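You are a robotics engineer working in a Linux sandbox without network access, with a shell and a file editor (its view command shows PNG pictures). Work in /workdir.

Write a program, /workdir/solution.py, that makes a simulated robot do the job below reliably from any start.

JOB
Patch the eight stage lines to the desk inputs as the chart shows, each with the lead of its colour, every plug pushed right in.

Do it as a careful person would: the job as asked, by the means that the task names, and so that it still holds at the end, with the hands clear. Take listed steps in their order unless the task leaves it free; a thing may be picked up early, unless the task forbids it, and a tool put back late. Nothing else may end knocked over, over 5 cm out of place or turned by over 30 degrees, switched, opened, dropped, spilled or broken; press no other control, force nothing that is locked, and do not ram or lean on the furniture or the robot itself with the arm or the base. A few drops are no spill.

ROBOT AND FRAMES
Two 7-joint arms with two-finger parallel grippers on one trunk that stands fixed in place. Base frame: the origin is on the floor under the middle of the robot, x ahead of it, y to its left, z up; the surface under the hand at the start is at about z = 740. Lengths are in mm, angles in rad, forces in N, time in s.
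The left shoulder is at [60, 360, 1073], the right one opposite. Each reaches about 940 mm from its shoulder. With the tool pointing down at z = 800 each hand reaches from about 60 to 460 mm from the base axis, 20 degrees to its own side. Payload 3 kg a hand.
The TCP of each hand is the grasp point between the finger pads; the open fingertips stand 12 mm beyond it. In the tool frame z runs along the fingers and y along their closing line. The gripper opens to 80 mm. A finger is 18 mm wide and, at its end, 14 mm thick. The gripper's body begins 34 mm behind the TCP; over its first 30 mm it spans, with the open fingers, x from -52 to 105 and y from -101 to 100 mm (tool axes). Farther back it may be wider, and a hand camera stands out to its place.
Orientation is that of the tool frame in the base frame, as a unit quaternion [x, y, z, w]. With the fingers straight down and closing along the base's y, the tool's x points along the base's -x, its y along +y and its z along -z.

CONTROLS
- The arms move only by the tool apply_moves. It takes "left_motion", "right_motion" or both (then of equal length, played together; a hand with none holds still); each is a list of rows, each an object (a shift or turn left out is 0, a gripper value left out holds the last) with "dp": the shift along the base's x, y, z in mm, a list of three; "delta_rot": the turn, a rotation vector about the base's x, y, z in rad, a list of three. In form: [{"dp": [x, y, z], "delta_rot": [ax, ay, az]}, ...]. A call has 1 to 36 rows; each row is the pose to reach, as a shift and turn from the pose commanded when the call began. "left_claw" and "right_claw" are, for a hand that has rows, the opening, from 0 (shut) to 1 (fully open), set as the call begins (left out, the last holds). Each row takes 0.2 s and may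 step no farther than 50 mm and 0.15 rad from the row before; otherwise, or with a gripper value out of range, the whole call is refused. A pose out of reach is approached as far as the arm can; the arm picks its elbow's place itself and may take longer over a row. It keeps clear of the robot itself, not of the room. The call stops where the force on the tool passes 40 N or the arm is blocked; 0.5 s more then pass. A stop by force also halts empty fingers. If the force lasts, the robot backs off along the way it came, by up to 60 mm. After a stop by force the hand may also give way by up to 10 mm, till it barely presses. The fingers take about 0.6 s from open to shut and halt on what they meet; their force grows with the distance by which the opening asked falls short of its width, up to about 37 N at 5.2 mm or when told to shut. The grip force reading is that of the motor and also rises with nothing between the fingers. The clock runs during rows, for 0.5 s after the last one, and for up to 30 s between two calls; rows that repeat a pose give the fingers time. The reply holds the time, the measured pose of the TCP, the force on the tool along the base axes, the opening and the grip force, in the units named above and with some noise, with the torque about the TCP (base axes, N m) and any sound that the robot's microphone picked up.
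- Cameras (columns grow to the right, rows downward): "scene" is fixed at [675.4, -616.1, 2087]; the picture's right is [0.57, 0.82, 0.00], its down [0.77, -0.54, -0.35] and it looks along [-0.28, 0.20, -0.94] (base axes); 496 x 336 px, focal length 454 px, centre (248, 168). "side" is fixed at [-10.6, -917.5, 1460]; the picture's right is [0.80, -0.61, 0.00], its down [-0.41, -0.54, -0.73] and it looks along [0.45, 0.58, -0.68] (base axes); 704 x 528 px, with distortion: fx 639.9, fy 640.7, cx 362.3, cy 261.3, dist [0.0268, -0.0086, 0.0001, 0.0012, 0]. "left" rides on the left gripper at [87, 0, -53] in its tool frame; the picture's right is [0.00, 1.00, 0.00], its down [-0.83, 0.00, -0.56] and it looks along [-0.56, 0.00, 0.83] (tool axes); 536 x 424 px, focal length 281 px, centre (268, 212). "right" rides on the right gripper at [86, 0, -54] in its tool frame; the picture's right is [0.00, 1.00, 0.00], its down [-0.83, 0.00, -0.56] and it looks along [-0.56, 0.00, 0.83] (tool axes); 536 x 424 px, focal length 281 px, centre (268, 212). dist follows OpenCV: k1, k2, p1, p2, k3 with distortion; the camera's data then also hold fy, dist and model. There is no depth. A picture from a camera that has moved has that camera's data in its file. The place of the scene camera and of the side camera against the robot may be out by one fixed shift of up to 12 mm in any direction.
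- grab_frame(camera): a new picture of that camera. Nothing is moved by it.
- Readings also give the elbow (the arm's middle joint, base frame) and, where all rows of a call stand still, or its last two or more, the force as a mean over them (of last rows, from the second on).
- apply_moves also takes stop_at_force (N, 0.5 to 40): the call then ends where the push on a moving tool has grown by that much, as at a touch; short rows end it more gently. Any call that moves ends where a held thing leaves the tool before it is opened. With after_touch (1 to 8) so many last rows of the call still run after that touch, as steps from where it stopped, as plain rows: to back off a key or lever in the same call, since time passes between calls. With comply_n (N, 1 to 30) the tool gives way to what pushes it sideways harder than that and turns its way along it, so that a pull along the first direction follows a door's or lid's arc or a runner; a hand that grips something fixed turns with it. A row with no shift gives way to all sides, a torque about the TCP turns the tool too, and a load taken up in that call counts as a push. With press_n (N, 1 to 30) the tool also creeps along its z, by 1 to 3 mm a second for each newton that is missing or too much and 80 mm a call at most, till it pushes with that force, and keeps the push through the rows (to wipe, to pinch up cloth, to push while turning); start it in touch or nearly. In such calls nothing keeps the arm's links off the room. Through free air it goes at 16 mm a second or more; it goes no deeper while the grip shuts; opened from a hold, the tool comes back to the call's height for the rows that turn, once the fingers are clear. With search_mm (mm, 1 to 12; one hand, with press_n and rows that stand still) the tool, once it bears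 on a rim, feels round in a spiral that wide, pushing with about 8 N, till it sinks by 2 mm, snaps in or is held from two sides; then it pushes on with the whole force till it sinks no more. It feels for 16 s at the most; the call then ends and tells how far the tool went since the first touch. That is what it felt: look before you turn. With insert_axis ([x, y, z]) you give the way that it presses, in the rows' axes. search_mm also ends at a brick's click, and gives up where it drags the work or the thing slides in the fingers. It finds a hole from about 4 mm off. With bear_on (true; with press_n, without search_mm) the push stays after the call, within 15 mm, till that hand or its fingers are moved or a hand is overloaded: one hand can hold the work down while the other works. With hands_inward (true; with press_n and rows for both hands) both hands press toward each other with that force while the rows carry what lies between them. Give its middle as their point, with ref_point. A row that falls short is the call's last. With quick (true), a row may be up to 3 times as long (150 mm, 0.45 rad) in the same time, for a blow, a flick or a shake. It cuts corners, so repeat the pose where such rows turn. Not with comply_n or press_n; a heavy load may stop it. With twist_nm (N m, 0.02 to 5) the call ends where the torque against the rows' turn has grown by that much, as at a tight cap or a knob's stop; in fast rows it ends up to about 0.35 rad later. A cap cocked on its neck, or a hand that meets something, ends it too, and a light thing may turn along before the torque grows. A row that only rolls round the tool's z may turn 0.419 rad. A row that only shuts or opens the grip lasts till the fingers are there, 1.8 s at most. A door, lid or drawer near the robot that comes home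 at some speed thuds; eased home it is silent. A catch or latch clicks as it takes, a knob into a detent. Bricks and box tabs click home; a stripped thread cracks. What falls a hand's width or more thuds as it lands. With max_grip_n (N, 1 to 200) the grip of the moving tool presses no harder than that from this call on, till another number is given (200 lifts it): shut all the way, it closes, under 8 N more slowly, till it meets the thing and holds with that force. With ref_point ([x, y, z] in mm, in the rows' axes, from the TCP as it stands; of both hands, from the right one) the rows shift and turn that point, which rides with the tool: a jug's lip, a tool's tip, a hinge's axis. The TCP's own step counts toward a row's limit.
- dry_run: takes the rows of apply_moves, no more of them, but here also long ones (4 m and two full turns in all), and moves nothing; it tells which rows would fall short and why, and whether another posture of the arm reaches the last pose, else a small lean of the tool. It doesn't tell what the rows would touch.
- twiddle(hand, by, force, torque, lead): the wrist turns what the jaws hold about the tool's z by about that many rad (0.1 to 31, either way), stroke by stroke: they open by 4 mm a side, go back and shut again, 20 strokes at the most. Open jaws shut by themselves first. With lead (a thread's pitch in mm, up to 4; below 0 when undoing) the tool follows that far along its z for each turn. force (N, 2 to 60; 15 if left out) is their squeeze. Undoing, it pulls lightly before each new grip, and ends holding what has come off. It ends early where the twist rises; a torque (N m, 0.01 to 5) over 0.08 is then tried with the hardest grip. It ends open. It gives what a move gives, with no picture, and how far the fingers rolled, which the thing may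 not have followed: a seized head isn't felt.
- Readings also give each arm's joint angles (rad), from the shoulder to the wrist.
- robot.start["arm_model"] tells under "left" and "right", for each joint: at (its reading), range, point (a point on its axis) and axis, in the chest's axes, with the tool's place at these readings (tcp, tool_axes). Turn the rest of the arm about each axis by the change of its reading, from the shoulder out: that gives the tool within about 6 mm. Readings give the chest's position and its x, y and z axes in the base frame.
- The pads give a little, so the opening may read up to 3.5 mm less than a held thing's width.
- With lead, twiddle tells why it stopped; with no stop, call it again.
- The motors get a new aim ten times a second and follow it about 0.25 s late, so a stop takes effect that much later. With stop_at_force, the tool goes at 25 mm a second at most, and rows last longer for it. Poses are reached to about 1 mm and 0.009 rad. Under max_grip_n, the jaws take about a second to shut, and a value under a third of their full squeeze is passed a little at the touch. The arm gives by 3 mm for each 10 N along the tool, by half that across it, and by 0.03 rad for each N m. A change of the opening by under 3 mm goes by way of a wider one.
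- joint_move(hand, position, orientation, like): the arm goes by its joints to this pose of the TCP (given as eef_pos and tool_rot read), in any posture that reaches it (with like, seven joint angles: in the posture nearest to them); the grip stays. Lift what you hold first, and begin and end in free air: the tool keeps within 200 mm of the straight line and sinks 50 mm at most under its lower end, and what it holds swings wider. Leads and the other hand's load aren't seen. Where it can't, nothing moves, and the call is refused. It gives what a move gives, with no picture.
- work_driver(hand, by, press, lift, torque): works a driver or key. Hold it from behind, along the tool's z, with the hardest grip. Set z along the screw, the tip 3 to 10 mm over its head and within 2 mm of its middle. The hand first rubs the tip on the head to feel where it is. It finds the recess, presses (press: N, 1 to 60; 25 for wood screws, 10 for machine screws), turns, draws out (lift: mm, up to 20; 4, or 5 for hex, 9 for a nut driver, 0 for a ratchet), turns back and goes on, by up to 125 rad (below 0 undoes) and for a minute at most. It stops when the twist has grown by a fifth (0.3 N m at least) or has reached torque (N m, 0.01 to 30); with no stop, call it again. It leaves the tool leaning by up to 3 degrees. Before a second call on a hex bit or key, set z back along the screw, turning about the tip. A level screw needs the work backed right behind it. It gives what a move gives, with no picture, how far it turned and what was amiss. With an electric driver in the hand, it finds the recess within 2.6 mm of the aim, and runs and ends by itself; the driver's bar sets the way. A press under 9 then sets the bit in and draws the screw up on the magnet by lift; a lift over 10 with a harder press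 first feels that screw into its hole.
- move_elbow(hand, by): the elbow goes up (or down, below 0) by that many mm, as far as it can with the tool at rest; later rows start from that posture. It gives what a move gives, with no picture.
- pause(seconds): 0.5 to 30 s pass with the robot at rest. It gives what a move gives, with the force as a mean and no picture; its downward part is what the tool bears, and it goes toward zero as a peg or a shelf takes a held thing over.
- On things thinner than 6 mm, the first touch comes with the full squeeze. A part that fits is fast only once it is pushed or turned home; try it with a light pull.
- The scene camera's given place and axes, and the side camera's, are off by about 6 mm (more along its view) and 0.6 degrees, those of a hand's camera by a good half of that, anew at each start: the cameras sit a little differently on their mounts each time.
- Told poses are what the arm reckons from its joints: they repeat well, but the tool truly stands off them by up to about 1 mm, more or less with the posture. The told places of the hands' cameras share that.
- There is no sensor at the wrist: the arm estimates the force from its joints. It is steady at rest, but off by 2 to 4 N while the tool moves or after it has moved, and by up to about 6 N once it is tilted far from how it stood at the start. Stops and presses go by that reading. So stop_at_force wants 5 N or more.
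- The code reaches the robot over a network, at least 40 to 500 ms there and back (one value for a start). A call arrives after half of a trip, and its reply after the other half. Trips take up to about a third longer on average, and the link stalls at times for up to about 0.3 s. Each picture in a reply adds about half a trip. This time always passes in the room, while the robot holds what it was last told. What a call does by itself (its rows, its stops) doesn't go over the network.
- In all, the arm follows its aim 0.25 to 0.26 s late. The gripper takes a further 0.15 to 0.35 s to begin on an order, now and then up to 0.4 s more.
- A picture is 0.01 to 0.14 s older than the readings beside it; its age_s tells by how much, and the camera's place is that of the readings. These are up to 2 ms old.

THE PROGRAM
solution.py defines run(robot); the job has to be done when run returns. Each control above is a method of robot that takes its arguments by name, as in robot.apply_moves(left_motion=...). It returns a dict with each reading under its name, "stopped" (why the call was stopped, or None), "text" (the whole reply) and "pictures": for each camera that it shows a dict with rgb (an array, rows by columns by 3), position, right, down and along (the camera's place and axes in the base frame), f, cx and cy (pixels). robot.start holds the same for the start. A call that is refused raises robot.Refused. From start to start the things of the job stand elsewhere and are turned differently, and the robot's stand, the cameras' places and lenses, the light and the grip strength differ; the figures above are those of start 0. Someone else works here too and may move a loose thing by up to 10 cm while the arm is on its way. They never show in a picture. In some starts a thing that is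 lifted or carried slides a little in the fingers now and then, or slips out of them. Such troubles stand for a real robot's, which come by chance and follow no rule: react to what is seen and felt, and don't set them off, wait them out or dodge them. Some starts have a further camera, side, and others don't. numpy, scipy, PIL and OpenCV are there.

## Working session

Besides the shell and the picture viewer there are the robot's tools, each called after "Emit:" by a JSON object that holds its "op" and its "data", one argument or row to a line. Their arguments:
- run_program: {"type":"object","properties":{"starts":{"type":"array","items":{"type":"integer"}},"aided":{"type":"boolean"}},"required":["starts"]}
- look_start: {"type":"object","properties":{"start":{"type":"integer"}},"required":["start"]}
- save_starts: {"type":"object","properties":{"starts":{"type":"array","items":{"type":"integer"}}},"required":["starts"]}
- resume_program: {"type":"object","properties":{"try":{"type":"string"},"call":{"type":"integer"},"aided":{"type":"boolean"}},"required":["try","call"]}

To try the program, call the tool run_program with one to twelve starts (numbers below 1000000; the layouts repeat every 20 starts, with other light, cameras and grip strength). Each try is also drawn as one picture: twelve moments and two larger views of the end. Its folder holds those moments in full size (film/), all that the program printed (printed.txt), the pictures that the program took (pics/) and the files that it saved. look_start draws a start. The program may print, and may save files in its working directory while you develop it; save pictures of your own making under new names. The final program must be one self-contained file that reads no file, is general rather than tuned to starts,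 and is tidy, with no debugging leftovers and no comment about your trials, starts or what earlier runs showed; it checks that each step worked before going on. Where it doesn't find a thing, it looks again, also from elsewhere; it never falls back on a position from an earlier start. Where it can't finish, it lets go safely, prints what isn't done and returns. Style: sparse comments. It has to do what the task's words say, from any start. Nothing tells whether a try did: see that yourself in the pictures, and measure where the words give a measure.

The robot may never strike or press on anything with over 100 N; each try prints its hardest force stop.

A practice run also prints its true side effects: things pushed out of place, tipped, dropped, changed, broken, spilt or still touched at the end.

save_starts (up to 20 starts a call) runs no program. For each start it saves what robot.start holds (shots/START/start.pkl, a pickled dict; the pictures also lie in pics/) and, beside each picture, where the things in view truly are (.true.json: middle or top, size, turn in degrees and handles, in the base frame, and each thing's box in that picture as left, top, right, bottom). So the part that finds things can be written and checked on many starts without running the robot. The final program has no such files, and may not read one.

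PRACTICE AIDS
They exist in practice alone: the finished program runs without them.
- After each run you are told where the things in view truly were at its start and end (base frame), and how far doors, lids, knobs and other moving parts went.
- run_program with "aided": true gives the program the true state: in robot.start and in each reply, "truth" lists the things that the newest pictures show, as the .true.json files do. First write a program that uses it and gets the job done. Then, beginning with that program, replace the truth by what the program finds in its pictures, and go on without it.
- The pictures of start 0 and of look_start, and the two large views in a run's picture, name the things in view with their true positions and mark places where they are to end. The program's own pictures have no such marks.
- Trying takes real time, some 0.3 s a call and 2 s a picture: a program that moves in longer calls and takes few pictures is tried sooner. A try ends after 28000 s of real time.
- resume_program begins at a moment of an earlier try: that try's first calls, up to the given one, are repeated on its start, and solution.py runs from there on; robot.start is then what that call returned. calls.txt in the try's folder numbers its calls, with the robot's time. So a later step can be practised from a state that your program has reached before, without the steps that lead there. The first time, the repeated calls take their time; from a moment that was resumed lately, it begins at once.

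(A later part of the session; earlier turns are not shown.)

```bash
cd /workdir && ls && ls src runs tmp | head -120 && wc -l src/*.py && cat build.sh
```

```text
base.py
build.sh
e1.py
e2.py
e3.py
e4.py
geo.py
held_data.py
lg.sh
lib.py
m.py
mm.py
mock.py
mont.py
pics
runs
shots
solution.py
src
start0
t1.py
t2.py
t3.py
t4.py
t5.py
t6.py
t7.py
t8.py
t9.py
tmp
runs:
002_start0
003_start0
004_start0
005_start0
006_start0
006_start13
006_start16
006_start17
006_start3
006_start4
007_start0
007_start13
007_start16
007_start3
008_start0
008_start13
008_start16
008_start3
009_start0
009_start13
009_start16
009_start3
010_start0
011_start0
011_start13
011_start16
011_start3
012_start16
013_start0
014_start16
015_start16

src:
a_head.py
b_see.py
c_hand.py
d_job.py
z_debug.py

tmp:
m_left0.png
m_left1.png
m_right0.png
m_right1.png
m_scene0.png
m_scene1.png
m_side0.png
m_side1.png
mock
o.png
o2.png
obs.py
src_011
x1.py
x2.py
  235 src/a_head.py
  226 src/b_see.py
  103 src/c_hand.py
  358 src/d_job.py
   79 src/z_debug.py
 1001 total
#!/bin/bash
cd /workdir; cat src/a_head.py src/b_see.py src/c_hand.py src/d_job.py > solution.py
if [ "$1" != final ]; then cat src/z_debug.py >> solution.py; echo "_SIDE_NOTES = ($1)" >> solution.py; echo "_VARIANTS = {$2}" >> solution.py; cat $3 /dev/null >> solution.py; fi
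python3 -c "import ast;ast.parse(open('solution.py').read())"
```

```bash
cd /workdir && cat src/a_head.py
```

```text
"""Patch the stage lines to the desk inputs as the chart shows.

The right arm picks each plug off the board, swings it upright between the
fingers against the wall of the patch box, measures it in the hand camera and
presses it into its jack. Lengths are in mm.
"""
from collections import namedtuple
from itertools import product

import cv2
import numpy as np
from scipy.optimize import least_squares, linear_sum_assignment
from scipy.spatial.transform import Rotation

UP = np.array([0.0, 0.0, 1.0])

# The patch box in its own frame: x from the desk row to the stage row, z = 0 at the jacks' rims.
PANEL_Z = 797.5
BOARD = -48.5
BOX_SIDE, BOX_END = 74.0, 149.0
PITCH, RING_R = 34.0, 9.0
JACKS = np.array([[x, (3.5 - k) * PITCH, 0.0] for x in (28.0, -28.0) for k in range(8)])
JACK_NAMES = 'ABCDEFGH12345678'

# A plug, measured from its tip.
SHAFT_R, BARREL_R = 3.175, 7.0
SHAFT_END, COLLAR_END, BARREL_END, BOOT_END = 30.0, 35.0, 64.0, 72.0
SHAFT_RINGS = (7.8, 13.8)
GRIP_AT = 56.0
PAD_DEPTH = 6.0

PALETTE = {
    'red': (200, 42, 36), 'orange': (228, 112, 38), 'yellow': (222, 175, 35), 'green': (48, 142, 62),
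    'blue': (40, 80, 178), 'purple': (118, 60, 160), 'white': (222, 220, 214), 'grey': (135, 135, 133),
}


def unit(v):
    v = np.asarray(v, float)
    return v / np.maximum(np.linalg.norm(v, axis=-1, keepdims=True), 1e-9)


def turn(vec):
    return Rotation.from_rotvec(vec).as_matrix()


def turn_between(a, b):
    return Rotation.from_matrix(b @ a.T).as_rotvec()


def tool(yaw, tilt=0.0, roll=0.0):
    """Tool axes (degrees). Yaw 0 has the camera toward the robot; tilt raises the camera."""
    yaw, tilt, roll = np.radians([yaw, tilt, roll])
    return turn([0, 0, yaw]) @ turn([0, tilt, 0]) @ turn([roll, 0, 0]) @ np.diag([-1.0, 1.0, -1.0])


def opponent(rgb):
    """Log brightness and two log colour differences, which shadows hardly change."""
    lg = np.log(np.asarray(rgb, np.float32) + 14.0)
    r, g, b = lg[..., 0], lg[..., 1], lg[..., 2]
    return np.stack([(r + g + b) / 3, r - g, (r + g) / 2 - b], -1)


class View:
    """A picture with its camera's place, corrected by the error of the camera's mount."""

    def __init__(self, pic, mount=None):
        self.rgb = np.ascontiguousarray(pic['rgb'])
        self.f = float(pic['f'])
        self.centre = np.array([pic['cx'], pic['cy']], float) - 0.5
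        self.told_pos = np.array(pic['position'], float)
        self.told_axes = np.column_stack([pic['right'], pic['down'], pic['along']]).astype(float)
        self.feat = cv2.GaussianBlur(opponent(self.rgb), (0, 0), 0.7)
        self.remount(np.zeros(6) if mount is None else mount)

    def remount(self, mount):
        self.pos = self.told_pos + self.told_axes @ mount[:3]
        self.axes = self.told_axes @ turn(mount[3:])

    def project(self, points):
        c = (np.asarray(points, float) - self.pos) @ self.axes
        return self.centre + self.f * c[..., :2] / np.maximum(c[..., 2:], 1.0)

    def inside(self, points, margin=2):
        uv = self.project(points)
        size = np.array(self.rgb.shape[1::-1])
        return np.all((uv >= margin) & (uv < size - margin), -1)

    def sample(self, points, image=None):
        image = self.feat if image is None else image
        uv = self.project(points).astype(np.float32)
        flat = uv.reshape(uv.shape[0], -1, 2)
        out = cv2.remap(image, flat, None, cv2.INTER_LINEAR, borderMode=cv2.BORDER_REPLICATE)
        return out.reshape(uv.shape[:-1] + image.shape[2:])


def plane_grid(centre, half, step):
    """Points of a level square; rows run along x, columns along y."""
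    t = np.arange(-half, half + step / 2, step)
    x, y = np.meshgrid(t, t, indexing='ij')
    return np.asarray(centre, float) + np.stack([x, y, 0 * x], -1)


class Box:
    def __init__(self, origin, yaw):
        self.origin, self.yaw = np.array(origin, float), float(yaw)
        self.axes = turn([0, 0, np.radians(yaw)])

    def world(self, p):
        return self.origin + np.asarray(p, float) @ self.axes.T

    def local(self, p):
        return (np.asarray(p, float) - self.origin) @ self.axes

    def tool(self, yaw, tilt=0.0, roll=0.0):
        return tool(self.yaw + yaw, tilt, roll)


def find_box(view, around):
    """Best match of two rows of bright rings on a dark panel; returns (score up to 1, box)."""
    step = 2.0
    grid = plane_grid([around[0], around[1], PANEL_Z], 480, step)
    light = view.sample(grid)[..., 0]
    r = np.linalg.norm(plane_grid([0, 0, 0], 18, step), axis=-1)
    disc, halo = (r > 3) & (r < RING_R), (r > RING_R + 2) & (r < RING_R + 6)
    rings = cv2.filter2D(light, -1, (disc / disc.sum() - halo / halo.sum()).astype(np.float32))
    rings = np.clip(rings / 0.45, -1, 1) * view.inside(grid)
    gaps = np.vstack([JACKS + [0, PITCH / 2, 0], JACKS[[7, 15]] - [0, PITCH / 2, 0], JACKS[:8] * [0.3, 1, 1]])
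    pad = 80
    rings = np.pad(rings, pad).astype(np.float32)
    bright = np.maximum(rings, 0)
    n = len(grid)
    best = (-1.0, None)
    for yaw in np.arange(-45, 46, 1.5):
        score = np.zeros((n, n), np.float32)
        for points, image, sign in ((JACKS, rings, 1), (gaps, bright, -1)):
            for i, j, _ in np.rint(points @ turn([0, 0, np.radians(yaw)]).T / step).astype(int) + pad:
                score += image[i:i + n, j:j + n] * np.float32(sign / len(points))
        i = np.unravel_index(np.argmax(score), score.shape)
        if score[i] > best[0]:
            best = (float(score[i]), Box(grid[i], yaw))
    return best


def ring_centre(view, guess, reach):
    """Centre of the jack's ring within `reach` of the guess, on the guess's level, or None."""
    step = 0.5
    grid = plane_grid(guess, reach + RING_R + 3, step)
    if not view.inside(guess, 12):
        return None
    light = view.sample(grid)[..., 0]
    r = np.linalg.norm(plane_grid([0, 0, 0], RING_R + 3, step), axis=-1)
    on, off = (r > 5) & (r < RING_R - 0.5), (r > RING_R + 0.5) & (r < RING_R + 3)
    score = cv2.filter2D(light, -1, (on / on.sum() - off / off.sum()).astype(np.float32))
    score[np.linalg.norm(grid - guess, axis=-1) > reach] = -1
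    centre = grid[np.unravel_index(np.argmax(score), score.shape)]
    angle = np.linspace(0, 2 * np.pi, 36, endpoint=False)
    rays = np.stack([np.cos(angle), np.sin(angle), 0 * angle], -1)
    radii = np.arange(RING_R - 2.5, RING_R + 2.6, 0.2)
    points = centre + rays[:, None] * radii[:, None]
    profile = np.exp(view.sample(points)[..., 0])
    fall = np.maximum(profile[:, :-1] - profile[:, 1:], 0) ** 2
    edge = fall @ (radii[:-1] + 0.1) / (fall.sum(1) + 1e-9)
    good = (profile[:, :4].mean(1) > 1.25 * profile[:, -4:].mean(1)) & view.inside(points[:, -1])
    design = np.column_stack([rays[:, :2], np.ones(len(rays))])
    for limit in (0.9, 0.5, 0.4):
        if good.sum() < 24:
            return None
        fit = np.linalg.lstsq(design[good], edge[good], rcond=None)[0]
        good &= np.abs(design @ fit - edge) < limit
    if good.sum() < 24 or abs(fit[2] - RING_R) > 0.9:
        return None
    return centre + [fit[0], fit[1], 0.0]


def calibrate(views, box):
    """Fit the camera's mount and the box to the rings in several views; returns (mount, box, error)."""
    x = np.r_[np.zeros(6), box.origin, box.yaw]
    for reach in (12.0, 4.0, 2.5):
        jacks = Box(x[6:9], x[9]).world(JACKS)
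        sights = []
        for view in views:
            view.remount(x[:6])
            found = [(k, ring_centre(view, jack, reach)) for k, jack in enumerate(jacks)]
            found = [(k, c) for k, c in found if c is not None]
            if len(found) >= 4:
                sights.append((view, [k for k, _ in found], view.project([c for _, c in found])))
        if len(sights) < 3:
            return np.zeros(6), box, np.inf

        def errors(x):
            jacks = Box(x[6:9], x[9]).world(JACKS)
            out = [x[:3] / 15, x[3:6] / 0.03]
            for view, index, uv in sights:
                view.remount(x[:6])
                out.append((view.project(jacks[index]) - uv).ravel())
            return np.concatenate(out)

        fit = least_squares(errors, x, loss='soft_l1', f_scale=0.7, x_scale=[1, 1, 1, .01, .01, .01, 1, 1, 1, .3])
        x = fit.x
    for view in views:
        view.remount(x[:6])
    return x[:6], Box(x[6:9], x[9]), float(np.sqrt(np.mean(fit.fun[6:] ** 2)))



def panel_print(view, box, margin=0):
    """The lettering and rings of the box's panel as seen from above, 1 mm a pixel, and where it is in view."""
    x, y = np.mgrid[6 - BOX_SIDE - margin:BOX_SIDE + margin - 5, 6 - BOX_END - margin:BOX_END + margin - 5]
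    grid = box.world(np.stack([x, y, 0 * x - 1], -1))
    light = np.ascontiguousarray(view.sample(grid)[..., 0])
    detail = cv2.GaussianBlur(light, (0, 0), 0.7) - cv2.GaussianBlur(light, (0, 0), 3.0)
    seen = view.inside(grid, 4).astype(np.float32)
    return np.clip(detail, -0.25, 0.25) * seen, seen


def match_panel(view, box, template, margin, yaws):
    """Where the panel's print lies best, near the box's last place; returns (likeness up to 1, box)."""
    def summit(a, b, c):
        return 0.5 * (a - c) / min(a - 2 * b + c, -1e-9)

    found = []
    for yaw in yaws:
        turned = Box(box.origin, box.yaw + yaw)
        image, seen = panel_print(view, turned, margin)
        shown = np.maximum(cv2.matchTemplate(seen, template ** 2, cv2.TM_CCORR), 0.25 * (template ** 2).sum())
        like = cv2.matchTemplate(image, template, cv2.TM_CCORR) / shown
        i, j = np.add(np.unravel_index(np.argmax(like[1:-1, 1:-1]), np.subtract(like.shape, 2)), 1)
        shift = np.clip([summit(*like[i - 1:i + 2, j]), summit(*like[i, j - 1:j + 2])], -1, 1) + [i, j] - margin
        found.append(np.r_[like[i, j], turned.world([*shift, 0]), turned.yaw])
    found = np.array(found)
    k = 1 + np.argmax(found[1:-1, 0])
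    at = k + np.clip(summit(*found[k - 1:k + 2, 0]), -1, 1)
    best = [np.interp(at, np.arange(len(found)), column) for column in found.T]
    return best[0], Box(best[1:4], best[4])
```

```bash
cd /workdir && cat src/b_see.py src/c_hand.py
```

```text
def name_colours(rgb):
    """Names for eight colours that are the palette in some order, and the worst misfit."""
    seen, known = opponent(rgb), opponent(list(PALETTE.values()))
    seen, known = seen - seen.mean(0), known - known.mean(0)
    seen[:, 1:] *= known[:, 1:].std() / max(seen[:, 1:].std(), 1e-3)
    cost = np.linalg.norm(seen[:, None] - known, axis=-1)
    rows, columns = linear_sum_assignment(cost ** 2)
    return [list(PALETTE)[k] for k in columns], cost[rows, columns].max()


def read_chart(view):
    """Read the chart's diagram; returns {colour: (stage jack, desk jack)} or None."""
    light = view.feat[..., 0]
    paper = cv2.GaussianBlur(cv2.dilate(light, np.ones((61, 61))), (0, 0), 15)
    up, right = view.axes[2, :2], -view.axes[1, :2]
    dots = np.float32([[0.1 + 0.1146 * k, v] for v in (0.309, 0.691) for k in range(8)])
    for depth in (0.75, 0.95, 0.55, 1.15):
        dark = cv2.morphologyEx((light < paper - depth).astype(np.uint8), cv2.MORPH_OPEN, np.ones((3, 3)))
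        for outline in cv2.findContours(dark, cv2.RETR_LIST, cv2.CHAIN_APPROX_NONE)[0]:
            hull = cv2.convexHull(outline)
            quad = cv2.approxPolyDP(hull, 0.02 * cv2.arcLength(hull, True), True)[:, 0].astype(np.float32)
            if len(quad) != 4 or cv2.contourArea(quad) < 5000:
                continue
            order = [np.argmax(quad @ (unit(right) * a + unit(up) * b)) for a, b in ((-1, 1), (1, 1), (1, -1), (-1, -1))]
            if len(set(order)) < 4:
                continue
            warp = cv2.getPerspectiveTransform(np.float32([[0, 0], [1, 0], [1, 1], [0, 1]]), quad[order])
            spots = np.clip(cv2.perspectiveTransform(dots[None], warp)[0], 0, np.array(light.shape[::-1]) - 1)
            rgb = np.array([cv2.getRectSubPix(view.rgb, (3, 3), tuple(map(float, s))).mean((0, 1)) for s in spots])
            (stage, misfit_a), (desk, misfit_b) = name_colours(rgb[:8]), name_colours(rgb[8:])
            if max(misfit_a, misfit_b) < 0.4:
                return {c: (stage.index(c), 8 + desk.index(c)) for c in PALETTE}
    return None


class Plug:
    """A plug's tip, and its axis from the tip toward the cable."""

    def __init__(self, tip, axis, score=0.0, colour=None):
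        self.tip, self.axis, self.score, self.colour = np.array(tip, float), unit(axis), score, colour

    def at(self, s):
        return self.tip + np.multiply.outer(s, self.axis)

    @property
    def middle(self):
        return self.at(50.0)


def plug_edges():
    """A plug's edges as (weight, sign, points); a point is (s, radius, angle, step in s, step in radius).

    The angle runs round the plug from the side that faces the camera. With a sign, the step must lead to brighter.
    """
    edges = []
    for side in (-90, 90):
        for first, last, r0, r1, weight, sign in (
                (36, 43, 7, 7, 1, 0), (44, 51, 7, 7, 1, 0), (53, 60, 7, 7, 1, 0), (31, 34, 7, 7, .5, 0),
                (4, 14, SHAFT_R, SHAFT_R, .8, 0), (16, 27, SHAFT_R, SHAFT_R, .8, 0), (66, 71, 4.2, 3.4, 1, 1)):
            edges.append((weight, sign, [(s, r, side, 0, 1) for s, r in np.linspace((first, r0), (last, r1), 4)]))
        edges.append((.4, 0, [(SHAFT_END, r, side, -1, 0) for r in (5, 5.5, 6, 6.5)]))
        edges.append((.7, 0, [(COLLAR_END, 7, side * a, 1, 0) for a in (.1, .25, .4, .55)]))
    edges.append((2, 1, [(BARREL_END, 4.6, a, -1, 0) for a in (-40, -15, 15, 40)]))
    edges.append((.7, 1, [(BOOT_END, 3.0, a, 1, 0) for a in (-15, -5, 5, 15)]))
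    edges.append((.7, 0, [(0.3, r, 90, -1, 0) for r in (-1.2, -.4, .4, 1.2)]))
    weight, sign, points = zip(*edges)
    return np.array(weight) / sum(weight), np.array(sign), np.array(points, float)


EDGE_WEIGHT, EDGE_SIGN, EDGE_POINTS = plug_edges()
BOOT_EDGES = EDGE_POINTS[:, 0, 0] == 66
HELD_WEIGHT = EDGE_WEIGHT * np.select([EDGE_POINTS[:, 0, 0] == s for s in (0.3, SHAFT_END, COLLAR_END)], [0, 0, 2], 1)
SEATED_WEIGHT = EDGE_WEIGHT * np.select([EDGE_POINTS[:, 0, 0] <= SHAFT_END, EDGE_POINTS[:, 0, 0] == COLLAR_END], [0, 3], 1)
BARREL_POINTS = np.array([(s, 7, a) for s in (39, 45, 51, 57) for a in (-35, 0, 35)], float)


def on_plug(view, tips, axes, s, r, angle):
    """Points on the surface of each of several plugs, as the view's camera faces them."""
    side = unit(np.cross(axes, tips + 40 * axes - view.pos))
    face = np.cross(axes, side)
    a = np.radians(angle)
    local = np.stack([s, r * np.cos(a), r * np.sin(a)], -1)
    out = tips[:, None] + local.reshape(-1, 3) @ np.stack([axes, face, side], 1)
    return out.reshape((len(tips),) + local.shape)


def colour_misfit(feat, colour):
    """How far colours (as from opponent) are from a lead's colour in hue and strength; 1 is the limit."""
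    want = opponent(PALETTE[colour])[1:]
    size = np.linalg.norm(want)
    if size < 0.2:
        return np.linalg.norm(feat[..., 1:], axis=-1) / 0.3
    along, across = feat[..., 1:] @ want / size, feat[..., 1:] @ [-want[1], want[0]] / size
    hue = np.arctan2(across, along) / (0.3 if want[1] > 0.5 else 0.5)
    return np.hypot(hue, np.maximum(0.8 - along / size, 0) / 0.45)


def plug_scores(view, tips, axes, gap, colour=None, weight=EDGE_WEIGHT):
    """How well plugs at these poses fit the picture's edges, sampled `gap` to either side."""
    s, r, angle, ds, dr = np.moveaxis(EDGE_POINTS, -1, 0)
    inner, outer = (view.sample(on_plug(view, tips, axes, s + g * ds, r + g * dr, angle)) for g in (-gap, gap))
    step = (outer - inner).mean(2)
    size = np.linalg.norm(step * [1, 1.3, 1.3], axis=-1)
    size = np.where(EDGE_SIGN > 0, np.maximum(step[..., 0], 0) * 0.6, size)
    score = (size / (size + 0.2)) @ weight
    barrel = view.sample(on_plug(view, tips, axes, *BARREL_POINTS.T))
    score -= 0.25 * np.minimum(barrel.std(1) @ [0.6, 1, 1], 1)
    boot = inner[..., 0][:, BOOT_EDGES].mean((1, 2))
    score -= 0.5 * np.clip(0.3 - (barrel[..., 0].mean(1) - boot), 0, 0.5)
    if colour:
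        score -= 0.15 * np.clip(colour_misfit(barrel, colour) - 0.6, 0, 1.5).mean(1)
    return score


def refine_plug(views, plug, spread, colour=None, rounds=7):
    """Climb to the best pose near a guess; spread is (level, height, heading, slope) in mm and rad."""
    rng = np.random.default_rng(0)
    mean = np.r_[plug.at(45.0), np.arctan2(plug.axis[1], plug.axis[0]), np.arcsin(np.clip(plug.axis[2], -1, 1))]
    root = np.diag([spread[0], *spread]).astype(float)
    scale = np.linalg.norm(views[-1].pos - mean[:3]) / views[-1].f
    for k in range(rounds + 1):
        x = mean + rng.standard_normal((160, 5)) @ root.T if k < rounds else mean[None]
        axes = np.stack([np.cos(x[:, 3]) * np.cos(x[:, 4]), np.sin(x[:, 3]) * np.cos(x[:, 4]), np.sin(x[:, 4])], -1)
        tips = x[:, :3] - 45 * axes
        gap = max(2.0 - 0.3 * k, 1.4 * scale, 0.9)
        score = np.mean([plug_scores(v, tips, axes, gap, colour) for v in views], 0)
        if k == rounds:
            return Plug(tips[0], axes[0], float(score[0]), colour)
        best = x[np.argsort(score)[-16:]]
        offsets = best - mean
        root = np.linalg.cholesky(0.6 * offsets.T @ offsets / len(best) + 0.12 * root @ root.T + 1e-10 * np.eye(5))
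        mean = best.mean(0)


def peaks(image, floor, count, size):
    top = (image >= cv2.dilate(image, np.ones((size, size)))) & (image > floor)
    index = np.argwhere(top)
    return index[np.argsort(-image[top])[:count]]


def plug_seeds(view, centre, half, colour):
    """Spots of a level that look like a boot or a barrel, each with its distance from the plug's tip."""
    grid = plane_grid(centre, half, 1.5)
    feat = view.sample(grid)
    seen = view.inside(grid, 4)
    light = np.ascontiguousarray(feat[..., 0])

    def blur(image, mm):
        return cv2.GaussianBlur(image, (0, 0), mm / 1.5)

    boots = blur(cv2.morphologyEx(light, cv2.MORPH_BLACKHAT, cv2.getStructuringElement(cv2.MORPH_ELLIPSE, (9, 9))), 2.5)
    seeds = [(grid[i, j], 68.0) for i, j in peaks(boots * seen, 0.15, 60, 7)]
    if colour:
        match = blur(np.exp(-colour_misfit(feat, colour) ** 2).astype(np.float32), 4)
        if colour in ('white', 'grey'):
            match *= np.clip(blur(light, 4) - blur(light, 14), 0, 0.5) * 2
        seeds += [(grid[i, j], 49.5) for i, j in peaks((match - 0.5 * blur(match, 14)) * seen, 0.1, 14, 7)]
    return seeds


def find_plugs(views, centre, half, colour=None, slopes=(0.05,), lifts=(0.0,), count=6):
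    """Plugs whose tips rest on the level of `centre`, or by one of the lifts above it; best first."""
    centre, view = np.asarray(centre, float), views[-1]
    heading, slope, lift = (a.ravel() for a in np.meshgrid(np.radians(np.arange(0, 360, 7.5)), slopes, lifts))
    axes = np.stack([np.cos(heading) * np.cos(slope), np.sin(heading) * np.cos(slope), np.sin(slope)], -1)
    guesses = []
    for point, s in plug_seeds(view, centre + [0, 0, BARREL_R], half, colour):
        height = centre[2] + lift + np.maximum(BARREL_R + (s - SHAFT_END) * axes[:, 2], SHAFT_R + s * axes[:, 2])
        ray = point - view.pos
        tips = view.pos + np.outer((height - view.pos[2]) / ray[2], ray) - s * axes
        score = np.mean([plug_scores(v, tips, axes, 2.2, colour) for v in views], 0)
        k = np.argmax(score)
        guesses.append(Plug(tips[k], axes[k], score[k]))
    guesses.sort(key=lambda p: -p.score)
    spread = (1.8, 0.5, 0.07, 0.03) if len(views) == 1 else (1.8, 2.0, 0.07, 0.08)
    kept = []
    for plug in sorted((refine_plug(views, p, spread, colour) for p in guesses[:count]), key=lambda p: -p.score):
        if all(np.linalg.norm(np.cross(plug.middle - other.middle, unit(other.middle - view.pos))) > 12 for other in kept):
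            kept.append(plug)
    return kept


def barrel_colour(view, plug):
    """The barrel's colour (as from opponent) and how much brighter it is than its surroundings."""
    tips, axes = plug.tip[None], plug.axis[None]
    s, r, angle = BARREL_POINTS.T
    barrel = np.median(view.sample(on_plug(view, tips, axes, s, r, angle))[0], 0)
    around = view.sample(on_plug(view, tips, axes, s, r + 7 + angle / 20, np.where(np.arange(len(s)) % 2, 90, -90)))[0]
    return barrel, barrel[0] - np.percentile(around[:, 0], 70)


def held_plug(views, colour, reach=None):
    """The upright plug between the pads, from views in the tool's frame; reach is the tip's z where it was felt."""
    rng = np.random.default_rng(0)
    usual = np.array([0.8, 0.0, reach or GRIP_AT + 3.0, -0.06])
    scatter = np.array([3.0, 1.0, 0.4, 0.1] if reach else [1.0, 1.0, 6.0, 0.05])
    s, angle = np.broadcast_arrays(np.add.outer(SHAFT_RINGS, [-1.3, 0, 1.3])[..., None], [-30.0, -10, 10, 30])
    mean, root = usual, np.diag(np.maximum(scatter, [1.8, 0, 0, 0.06]))
    for k in range(12):
        x = mean + rng.standard_normal((500, 4)) @ root.T
        axes = np.stack([np.sin(x[:, 3]), 0 * x[:, 3], -np.cos(x[:, 3])], -1)
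        tips = x[:, :3] * [1, 1, 0] + [0, 0, PAD_DEPTH] - (x[:, 2:3] - PAD_DEPTH) * axes
        score = -0.015 * (((x - usual) / scatter) ** 2).sum(1)
        for view in views:
            light = view.sample(on_plug(view, tips, axes, s, SHAFT_R, angle))[..., 0].mean(-1)
            rings = np.maximum(np.minimum(light[..., 0], light[..., 2]) - light[..., 1], 0)
            edges = plug_scores(view, tips, axes, max(1.6 - 0.2 * k, 0.5), colour, HELD_WEIGHT)
            score += (edges + 0.1 * (rings / (rings + 0.1)).sum(1)) / len(views)
        best = np.argsort(score)[-40:]
        offsets = x[best] - mean
        root = np.linalg.cholesky(0.6 * offsets.T @ offsets / len(best) + 0.15 * root @ root.T)
        mean = x[best].mean(0)
    return Plug(tips[best].mean(0), axes[best].mean(0), float(score[best].mean()), colour)


def standing_out(views, jack, colour):
    """How well the views show a plug of this colour in the jack, and by how much it stands out of it."""
    lifts = np.arange(-4, 24, 0.5)
    tips, axes = jack + np.outer(lifts - SHAFT_END, UP), np.tile(UP, (len(lifts), 1))
    scores = [plug_scores(view, tips, axes, 1.0, colour, SEATED_WEIGHT) for view in views
              if view.inside(jack + np.outer([0, 55], UP), 12).all()]
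    if not scores:
        return 0.0, 0.0
    score = np.mean(sorted(scores, key=np.max)[-2:], 0)
    return score.max(), lifts[np.argmax(score)]

class Hand:
    """One arm, with the pose that it was last told to take."""

    def __init__(self, robot, side):
        self.robot, self.side = robot, side
        self.reply = robot.start
        self.pos, self.rot = self.measured()
        camera = robot.start['pictures'].get(side) or self.picture()
        self.camera = {name: np.array(camera[name]) @ self.rot for name in ('right', 'down', 'along')}
        self.camera['position'] = (camera['position'] - self.pos) @ self.rot

    def read(self, name):
        return self.reply[f'{self.side}_{name}']

    def measured(self):
        return np.array(self.read('eef_pos'), float), Rotation.from_quat(self.read('tool_rot')).as_matrix()

    def steps(self, poses, step):
        out, (pos, rot) = [], (self.pos, self.rot)
        for goal, goal_rot in poses:
            shift, swing = np.asarray(goal, float) - pos, turn_between(rot, goal_rot)
            count = int(np.ceil(max(np.linalg.norm(shift) / step, np.linalg.norm(swing) / 0.145, 1e-6)))
            out += [(pos + shift * k / count, turn(swing * k / count) @ rot) for k in range(1, count + 1)]
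            pos, rot = out[-1]
        return out

    def rows(self, poses):
        rows = [{'dp': (p - self.pos).tolist(), 'delta_rot': turn_between(self.rot, r).tolist()} for p, r in poses]
        return {f'{self.side}_motion': rows}

    def can_reach(self, *poses):
        return 'fall short' not in self.robot.dry_run(**self.rows(poses))['text']

    def go(self, *poses, step=48.0, hold=0, opening=None, **options):
        """Move through the poses; True if the last one was reached."""
        todo = self.steps(poses or [(self.pos, self.rot)], step)
        todo += todo[-1:] * hold
        if opening is not None:
            options[f'{self.side}_claw'] = opening / 80
        for first in range(0, len(todo), 36):
            part = todo[first:first + 36]
            self.reply = self.robot.apply_moves(**self.rows(part), **options)
            self.pos, self.rot = part[-1]
            pos, rot = self.measured()
            astray = np.linalg.norm(pos - self.pos) > 12 or np.linalg.norm(turn_between(rot, self.rot)) > 0.12
            if self.reply['stopped'] or 'press_n' in options or 'out of reach' in self.reply['text'] or astray:
                self.pos, self.rot = pos, rot
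                return False
        return True

    def shift(self, by, **options):
        return self.go((self.pos + by, self.rot), **options)

    def swing_to(self, pos, rot, like):
        try:
            self.reply = self.robot.joint_move(hand=self.side, position=list(map(float, pos)), like=like,
                                               orientation=Rotation.from_matrix(rot).as_quat().tolist())
        except self.robot.Refused:
            return
        self.pos, self.rot = self.measured()

    def picture(self):
        return self.robot.grab_frame(camera=self.side)['pictures'][self.side]


def block_points(x, y, z):
    axes = [np.linspace(a, b, int(np.ceil(abs(b - a) / 11)) + 1) for a, b in (x, y, z)]
    return np.stack(np.meshgrid(*axes), -1).reshape(-1, 3)


HAND_POINTS = np.vstack([block_points((-32, 32), (-101, 101), (-36, -58)),
                         block_points((-52, -32), (-17, 17), (-35, -70)),
                         block_points((68, 105), (-18, 18), (-36, -70))])
SHOULDER = np.array([60.0, -360.0, 1073.0])


def finger_points(opening):
    inner = opening / 2
    one = np.vstack([block_points((-9, 9), (inner, inner + 14), (-9, 12)),
                     block_points((-10, 10), (inner + 10, inner + 26), (-22, -34))])
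    return np.vstack([one, one * [1, -1, 1]])


FINGER_POINTS = {opening: finger_points(opening) for opening in (21, 26, 42, 46)}


def wrist_room(pos, rot):
    """Distance from the shoulder to the wrist; the elbow folds no further than to about 215."""
    arm = pos - 210 * rot[:, 2] - SHOULDER
    along = arm @ rot[:, 2]
    return np.hypot(along, np.sqrt(max(arm @ arm - along ** 2, 0)) - 88)


def eased(pos, rot):
    """The pose, with the wrist leaned away from the shoulder where the arm would be folded up."""
    axis = np.cross(UP, unit((pos - SHOULDER) * [1, 1, 0]))
    for lean in np.radians(np.arange(0, 31, 2.0)):
        leaned = turn(axis * lean) @ rot
        if wrist_room(pos, leaned) > 226:
            break
    return pos, leaned
```

```bash
cd /workdir && cat src/d_job.py
```

```text
LANE_X = -125.0
CARRY_Z = 320.0
CLEAR_Z = 130.0
LIGHT_GRIP, FULL_GRIP = 12, 200
LAY_YAW, NEAR_YAW, FAR_YAW = 0, 0, 90

WORST_GRIP = 9.0
LEADS = 8

Grip = namedtuple('Grip', 'cost pos rot yaw tilt roll skew opening')


class Trouble(Exception):
    """A step did not work."""


class OutOfReach(Trouble):
    """A loose plug cannot be taken from where it is."""


class Job:
    def __init__(self, robot):
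        self.robot = robot
        self.hand = Hand(robot, 'right')
        self.mount = np.zeros(6)
        self.box = self.chart = None
        self.last_seen = {}
        self.seated = {}
        self.yaw = 0.0

    def note(self, *what):
        pass

    def look(self):
        return View(self.hand.picture(), self.mount)

    def pose(self, p, yaw, tilt=0.0):
        return eased(self.box.world(p), self.box.tool(yaw, tilt))

    def here(self):
        return self.box.local(self.hand.pos)

    def move(self, *poses, **options):
        if not self.hand.go(*poses, **options):
            raise Trouble('the arm did not get there')

    def route(self, *stations):
        """Poses from here through stations (place, yaw, tilt), turning the wrist by way of the yaws between."""
        poses, last = [], np.r_[self.here(), self.yaw, 0.0]
        for station in stations:
            goal = np.r_[station][:5] if len(station) > 2 else np.r_[station[0], station[1], 0.0]
            count = int(np.ceil(max(np.linalg.norm((goal - last)[:3]) / 140, abs(goal[3] - last[3]) / 24, 1)))
            poses += [self.pose(p[:3], p[3], p[4]) for p in np.linspace(last, goal, count + 1)[1:]]
            last = goal
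        self.yaw = last[3]
        return poses

    def fly(self, goal, yaw, tilt=0.0, level=CLEAR_Z, **options):
        """Go to a place by way of a level that is clear of the plugs and their leads."""
        start, goal = self.here(), np.asarray(goal, float)
        above, over = (np.r_[p[:2], max(p[2], level)] for p in (start, goal))
        stations = [(above, self.yaw)] * bool(above[2] > start[2] + 1) + [(over, yaw, tilt)]
        self.move(*self.route(*stations, *[(goal, yaw, tilt)] * bool(over[2] > goal[2] + 1)), **options)

    def survey(self):
        Hand(self.robot, 'left').go(([330, 560, 1130], tool(0)))
        self.move(([410, -280, 1100], tool(0)))
        views = [self.look()]
        score, self.box = find_box(views[0], [500, -280])
        self.fly([0, 0, 205], 0, -22)
        self.chart = read_chart(self.look())
        for place, yaw, tilt in (([20, 0, 110], 0, 15), ([0, 60, 110], -60, 0)):
            self.fly(place, yaw, tilt, level=0)
            views.append(self.look())
        self.fly([10, 230, 170], 0, 20)
        sides = [self.look()]
        for place in ([0, 90, 95], [0, -70, 95]):
            self.fly(place, 90, level=0)
            views.append(self.look())
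        self.fly([10, -230, 170], 0, 20)
        sides.append(self.look())
        self.mount, self.box, error = calibrate(views + sides, self.box)
        for colour in PALETTE:
            found = [p for view, y in zip(sides, (240, -240)) for p in self.plugs_in([view], colour, [-20, y, BOARD], 220)]
            self.last_seen[colour] = sorted(found, key=lambda p: -p.score)[:2]
        self.note('survey', score, error, self.mount, self.box.origin,
                  {c: [(self.box.local(p.middle).round().tolist(), round(p.score, 2)) for p in v] for c, v in self.last_seen.items()})

    def plugs_in(self, views, colour, around, half, **options):
        """Loose plugs of a colour that the views show."""
        good = []
        for plug in find_plugs(views, self.box.world(around), half, colour, **options):
            feat, brighter = barrel_colour(views[-1], plug)
            shade = {'white': brighter > 0.3, 'grey': brighter < 0.42}.get(colour, True)
            if plug.score > 0.42 and colour_misfit(feat, colour) < 1 and shade and self.clearance(plug.middle[None]) > 2:
                good.append(plug)
        return good

    def clearance(self, points, others=()):
        """Least distance from points to the box, the plugs in it and some loose ones."""
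        p = self.box.local(points)
        gap = np.maximum(np.maximum(np.abs(p[:, 0]) - BOX_SIDE, np.abs(p[:, 1]) - BOX_END), p[:, 2] + 1.5)
        for jack in self.seated:
            gap = np.minimum(gap, np.maximum(np.linalg.norm(p[:, :2] - JACKS[jack, :2], axis=1) - BARREL_R,
                                             p[:, 2] - (BOOT_END - SHAFT_END)))
        for plug in others:
            s = np.clip((points - plug.tip) @ plug.axis, 0, BOOT_END)
            radius = np.where((s > SHAFT_END - 4) & (s < BARREL_END + 4), BARREL_R, SHAFT_R)
            gap = np.minimum(gap, np.linalg.norm(points - plug.at(s), axis=1) - radius)
        return gap.min()

    def grips(self, plug, others=()):
        """Ways to grip a plug with the camera on the cable's side, best first."""
        axis = plug.axis @ self.box.axes
        heading = np.degrees(np.arctan2(-axis[1], -axis[0]))
        slope = np.degrees(np.arcsin(axis[2]))
        grips = []
        for skew, tilt, roll in product((0, -15, 15, -30, 30), (0, -12, -24, 5, 15, 28), (0, -7, 7, -14, 14, -21, 21)):
            if tilt > slope + 7 or tilt < slope - 70:
                continue
            yaw = (heading + skew + 115) % 360 - 115
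            rot = self.box.tool(yaw, tilt, roll)
            aim = plug.at(GRIP_AT) - rot[:, 2] * (PAD_DEPTH - 2)
            for opening in (42, 26, 21) if not skew else (46,):
                fingers = FINGER_POINTS[opening] @ rot.T
                back = max(BOARD + 0.5 - self.box.local(aim + fingers)[:, 2].min(), 0)
                pos = aim - rot[:, 2] * back
                body = pos + HAND_POINTS @ rot.T
                room = min(self.clearance(body), self.box.local(body)[:, 2].min() - BOARD - 8)
                cost = (3 * max(3 - room, 0) + 2 * max(3.5 - self.clearance(pos + fingers, others), 0)
                        + max(back - 3.5, 0) * 1.5 + max(218 - wrist_room(pos - 20 * rot[:, 2], rot), 0) / 5
                        + abs(skew) / 14 + abs(tilt) / 16 + abs(roll) / 10 + max(42 - opening, 0) / 25 + max(yaw - 170, 0) / 40)
                grips.append(Grip(cost, pos, rot, yaw, tilt, roll, skew, opening))
            if grips[0].cost < 0.1:
                break
        return sorted(grips, key=lambda g: g.cost)

    def pick(self, plug, first_view):
        """Grip a plug after a close look at it."""
        colour = plug.colour
        grip = self.grips(plug)[0]
        self.fly(self.box.local(grip.pos) + [0, 0, 110], grip.yaw, opening=42)
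        view = self.look()
        around = np.r_[self.box.local(plug.middle)[:2], BOARD]
        near = self.plugs_in([first_view, view], colour, around, 60, slopes=(0.03, 0.25, 0.5, 0.8), lifts=(-8, 0, 8, 16))
        near = [p for p in near if np.linalg.norm((p.middle - plug.middle)[:2]) < 22 and p.axis @ plug.axis > 0.5]
        self.note('pick', view, near)
        if not near:
            raise Trouble('the plug is not where it was seen')
        plug = near[0]
        others = [p for p in find_plugs([view], self.box.world(around), 70)
                  if p.score > 0.52 and np.linalg.norm((p.middle - plug.middle)[:2]) > 14]
        for grip in [g for g in self.grips(plug, others) if g.cost < WORST_GRIP and abs(g.yaw - self.yaw) < 90][:12]:
            way = [eased(grip.pos - 55 * grip.rot[:, 2], grip.rot), (grip.pos - 20 * grip.rot[:, 2], grip.rot)]
            if self.hand.can_reach(*way, (grip.pos, grip.rot)):
                break
        else:
            raise OutOfReach('the plug lies where the hand cannot grip it')
        self.yaw = grip.yaw
        self.note('grip', round(grip.cost, 1), self.box.local(grip.pos), np.array(grip[3:]), len(others))
        self.move(*way, opening=grip.opening)
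        self.hand.go((grip.pos, grip.rot), stop_at_force=12)
        if self.hand.measured()[0][2] > grip.pos[2] + 4:
            raise OutOfReach('the hand met something above the plug')
        self.hand.go(opening=0, max_grip_n=LIGHT_GRIP)
        self.check_hold()

    def holding(self):
        return 11 < self.hand.read('gripper_width') < 16

    def check_hold(self):
        if not self.holding():
            raise Trouble('no plug between the fingers')

    def lay_out(self, y):
        """Lift the whole lead, and trail its other plug along the lane before the box toward y."""
        x0, y0, _ = self.here()
        land = min(y + 290, 400)
        self.move(*self.route(([x0, y0, CARRY_Z], self.yaw), ([LANE_X, y0, CARRY_Z], self.yaw),
                              ([LANE_X, land, CARRY_Z], LAY_YAW)))
        self.check_hold()
        self.note('hanging')
        arc = [([LANE_X, land + (y - land) * t, z], LAY_YAW) for t, z in ((0.1, 265), (0.35, 225), (0.7, 150), (1, 75))]
        self.move(*self.route(*arc), step=35)
        self.check_hold()
        self.note('laid')

    def upright(self, y):
        """Swing the plug upright in the fingers, with its tip against the box's near wall."""
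        tip = np.array([-BOX_SIDE - SHAFT_R, y, -16.0])
        poses = []
        for t in (0, 0, 0.15, 0.3, 0.45, 0.6, 0.75, 0.88, 1):
            lean, rot = np.radians(50 - 48.5 * t), self.box.tool(0, 40 - 44 * t)
            pad = tip + GRIP_AT * np.array([-np.sin(lean), 0, np.cos(lean)]) - [0 if poses else 12, 0, 0]
            poses.append((self.box.world(pad) - PAD_DEPTH * rot[:, 2], rot))
        x0, y0, z0 = self.here()
        before = self.box.local(poses[0][0]) + [-8, 0, 40]
        rise = [(self.hand.pos + 25 * UP, self.hand.rot)] * bool(z0 < 50)
        stations = [([x0, y0 + (y - y0) * 0.25, 55], self.yaw)] * bool(z0 < 50)
        self.move(*rise, *self.route(*stations, (before, 0, 36)), poses[0])
        self.check_hold()
        self.move(*poses[1:], step=12, hold=1)
        self.check_hold()
        self.hand.shift(self.box.axes @ [-6, 0, 0], hold=3, opening=0, max_grip_n=FULL_GRIP)

    def look_at_held(self):
        self.check_hold()
        return View({**self.hand.picture(), **self.hand.camera}, self.mount)

    def aim(self, views, colour, jack, yaw, reach=None):
        """The pose that puts the held plug upright at the jack's mouth, and the plug in the tool's frame."""
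        plug = held_plug(views, colour, reach)
        self.note('held', views[-1], [plug], plug.tip, round(np.degrees(plug.axis[0]), 1))
        if plug.score < 0.27 or not 47 < plug.tip[2] < 70:
            raise Trouble('the plug does not stand right in the fingers')
        rot = self.box.tool(yaw)
        rot = turn(np.cross(rot @ plug.axis, UP)) @ rot
        return self.box.world(JACKS[jack]) - rot @ plug.tip, rot, plug

    def insert(self, colour, jack, yaw, level):
        x0, y0, _ = self.here()
        views = [self.look_at_held()]
        self.move(*self.route(([x0, y0, level], self.yaw), (JACKS[jack] + [0, 0, level], yaw), (JACKS[jack] + [0, 0, 78], yaw)))
        views.append(self.look_at_held())
        reach = None
        for attempt in range(3):
            mouth, rot, plug = self.aim(views, colour, jack, yaw, reach)
            self.move((mouth + 6 * UP, rot), step=20)
            self.hand.go((mouth - 12 * UP, rot), stop_at_force=10)
            depth = mouth[2] - self.hand.measured()[0][2]
            self.note('entered', round(depth, 1))
            if depth > 8:
                break
            if attempt == 2:
                self.hand.go(hold=2, press_n=20, search_mm=5, insert_axis=[0, 0, -1])
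                mouth[:2] = self.hand.pos[:2]
                if mouth[2] - self.hand.pos[2] > 8:
                    break
                raise Trouble('the plug does not find its jack')
            reach = plug.tip[2] - depth if depth > -3 else None
            self.move((mouth + 14 * UP, rot))
            views = [self.look_at_held()]
        snapped = 'snap' in self.hand.reply['text']
        for push in (37, 41, 44):
            if not snapped:
                self.hand.go((mouth - push * UP, rot), step=4, hold=1)
                snapped = 'snap' in self.hand.reply['text']
        pos = self.hand.measured()[0]
        self.note('pushed', snapped, (pos - mouth) @ rot, self.hand.read('force'))
        if not snapped:
            raise Trouble('the plug did not snap in')
        self.hand.go((np.r_[self.hand.pos[:2], pos[2]], self.hand.rot), opening=20, hold=3)
        self.seated[jack] = colour
        self.hand.shift(100 * UP)

    def pull_out(self, jack):
        self.fly(JACKS[jack] + [0, 0, 62], 90, opening=26)
        seat = self.pose(JACKS[jack] + [0, 0, GRIP_AT + 3 - SHAFT_END], 90)
        self.hand.go(seat, stop_at_force=20)
        self.hand.go(opening=0, max_grip_n=FULL_GRIP)
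        self.check_hold()
        self.hand.shift(45 * UP, step=6)
        self.check_hold()
        del self.seated[jack]

    def let_go(self):
        """Put down in the lane whatever is held, and lift the hand clear."""
        x, y, z = self.here()
        try:
            if 2 < self.hand.read('gripper_width') < 17 and z > 0:
                y = np.clip(y + 60, -130, 200)
                self.fly([LANE_X, y, 30], 60, level=z + 45 if x > -BOX_SIDE else z + 10)
        except Trouble:
            pass
        self.hand.go(opening=26, hold=3)
        self.hand.go(eased(self.hand.pos + max(CLEAR_Z - self.here()[2], 0) * UP, self.hand.rot))

    def unwind(self):
        """Bring the elbow back over the shoulder if the arm has wound itself round."""
        joints = self.hand.read('joint angles')
        if abs(joints[2]) > 1.2:
            self.fly([-40, np.clip(self.here()[1], -100, 100), 240], 0)
            bearing = float(np.arctan2(*(self.hand.pos - SHOULDER)[1::-1]))
            self.hand.swing_to(self.hand.pos, self.hand.rot, [bearing / 2, -0.4, bearing / 2, 2.5, 0.0, 1.0, bearing])

    def find_partner(self, colour, anchor):
        y = JACKS[anchor, 1]
        for place in ([-90, y + 110, 170], [-90, y - 60, 170]):
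            self.fly(place, 0, 25, opening=80)
            view = self.look()
            found = self.plugs_in([view], colour, [LANE_X, y, BOARD], 300, slopes=(0.05, 0.4, 0.8))
            found = [p for p in found if np.linalg.norm(self.box.local(p.middle) - JACKS[anchor] - 40 * UP) < 290]
            self.note('partner', view, found)
            if found:
                return found[0], view
        raise OutOfReach('the second plug is not in sight')

    def find_lead(self, colour):
        x, y, _ = self.box.local(np.mean([p.middle for p in self.last_seen[colour]], 0))
        for x, y in ((x, y), (LANE_X, 150), (LANE_X, -100), (0, 250), (0, -250)):
            self.fly([np.clip(x + 40, -90, 40), y, 170], 0, 25, opening=80)
            view = self.look()
            found = self.plugs_in([view], colour, [x, y, BOARD], 240)[:2]
            self.note('lead', view, found)
            if found:
                self.last_seen[colour] = found
                return min(found, key=lambda p: self.grips(p)[0].cost + abs(self.box.local(p.middle)[0]) / 100), view
        raise Trouble('the lead is not in sight')

    def patch(self, colour):
        far, near = self.chart[colour]
        wall = min(JACKS[near, 1] + 40, 130)
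        relay = False
        for attempt in range(5):
            try:
                self.unwind()
                if relay or near not in self.seated:
                    if relay:
                        self.pull_out(near)
                        relay = False
                        self.lay_out(wall)
                    else:
                        self.pick(*self.find_lead(colour))
                        self.lay_out(wall)
                        self.upright(wall)
                    self.insert(colour, near, NEAR_YAW, 78)
                    self.note('first in')
                    self.unwind()
                self.pick(*self.find_partner(colour, near))
                self.upright(wall)
                self.insert(colour, far, FAR_YAW, CLEAR_Z)
                self.note('second in')
                return True
            except Trouble as trouble:
                self.note('TROUBLE', self.look(), [], trouble)
                relay = isinstance(trouble, OutOfReach) and near in self.seated
                self.let_go()
        return False

    def order(self):
        """From right to left, but first any lead that lies where the others are to be laid out."""
        def in_lane(colour):
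            return any(x < LANE_X + 25 and y > 0 for x, y, _ in (self.box.local(p.middle) for p in self.last_seen[colour]))
        return sorted(PALETTE, key=lambda c: (not in_lane(c), -self.chart[c][1]))


def run(robot):
    job = Job(robot)
    job.survey()
    for colour in job.order()[:LEADS]:
        job.note('=====', colour)
        if not job.patch(colour):
            print(colour, 'failed')
    for place, yaw, tilt in (([-20, 0, 190], 0, 5), ([0, 70, 170], 0, 20), ([0, -70, 170], 0, 20), ([0, -20, 170], 90, 0)):
        job.fly(place, yaw, tilt, opening=80)
        job.note('end', job.look(), [])
```

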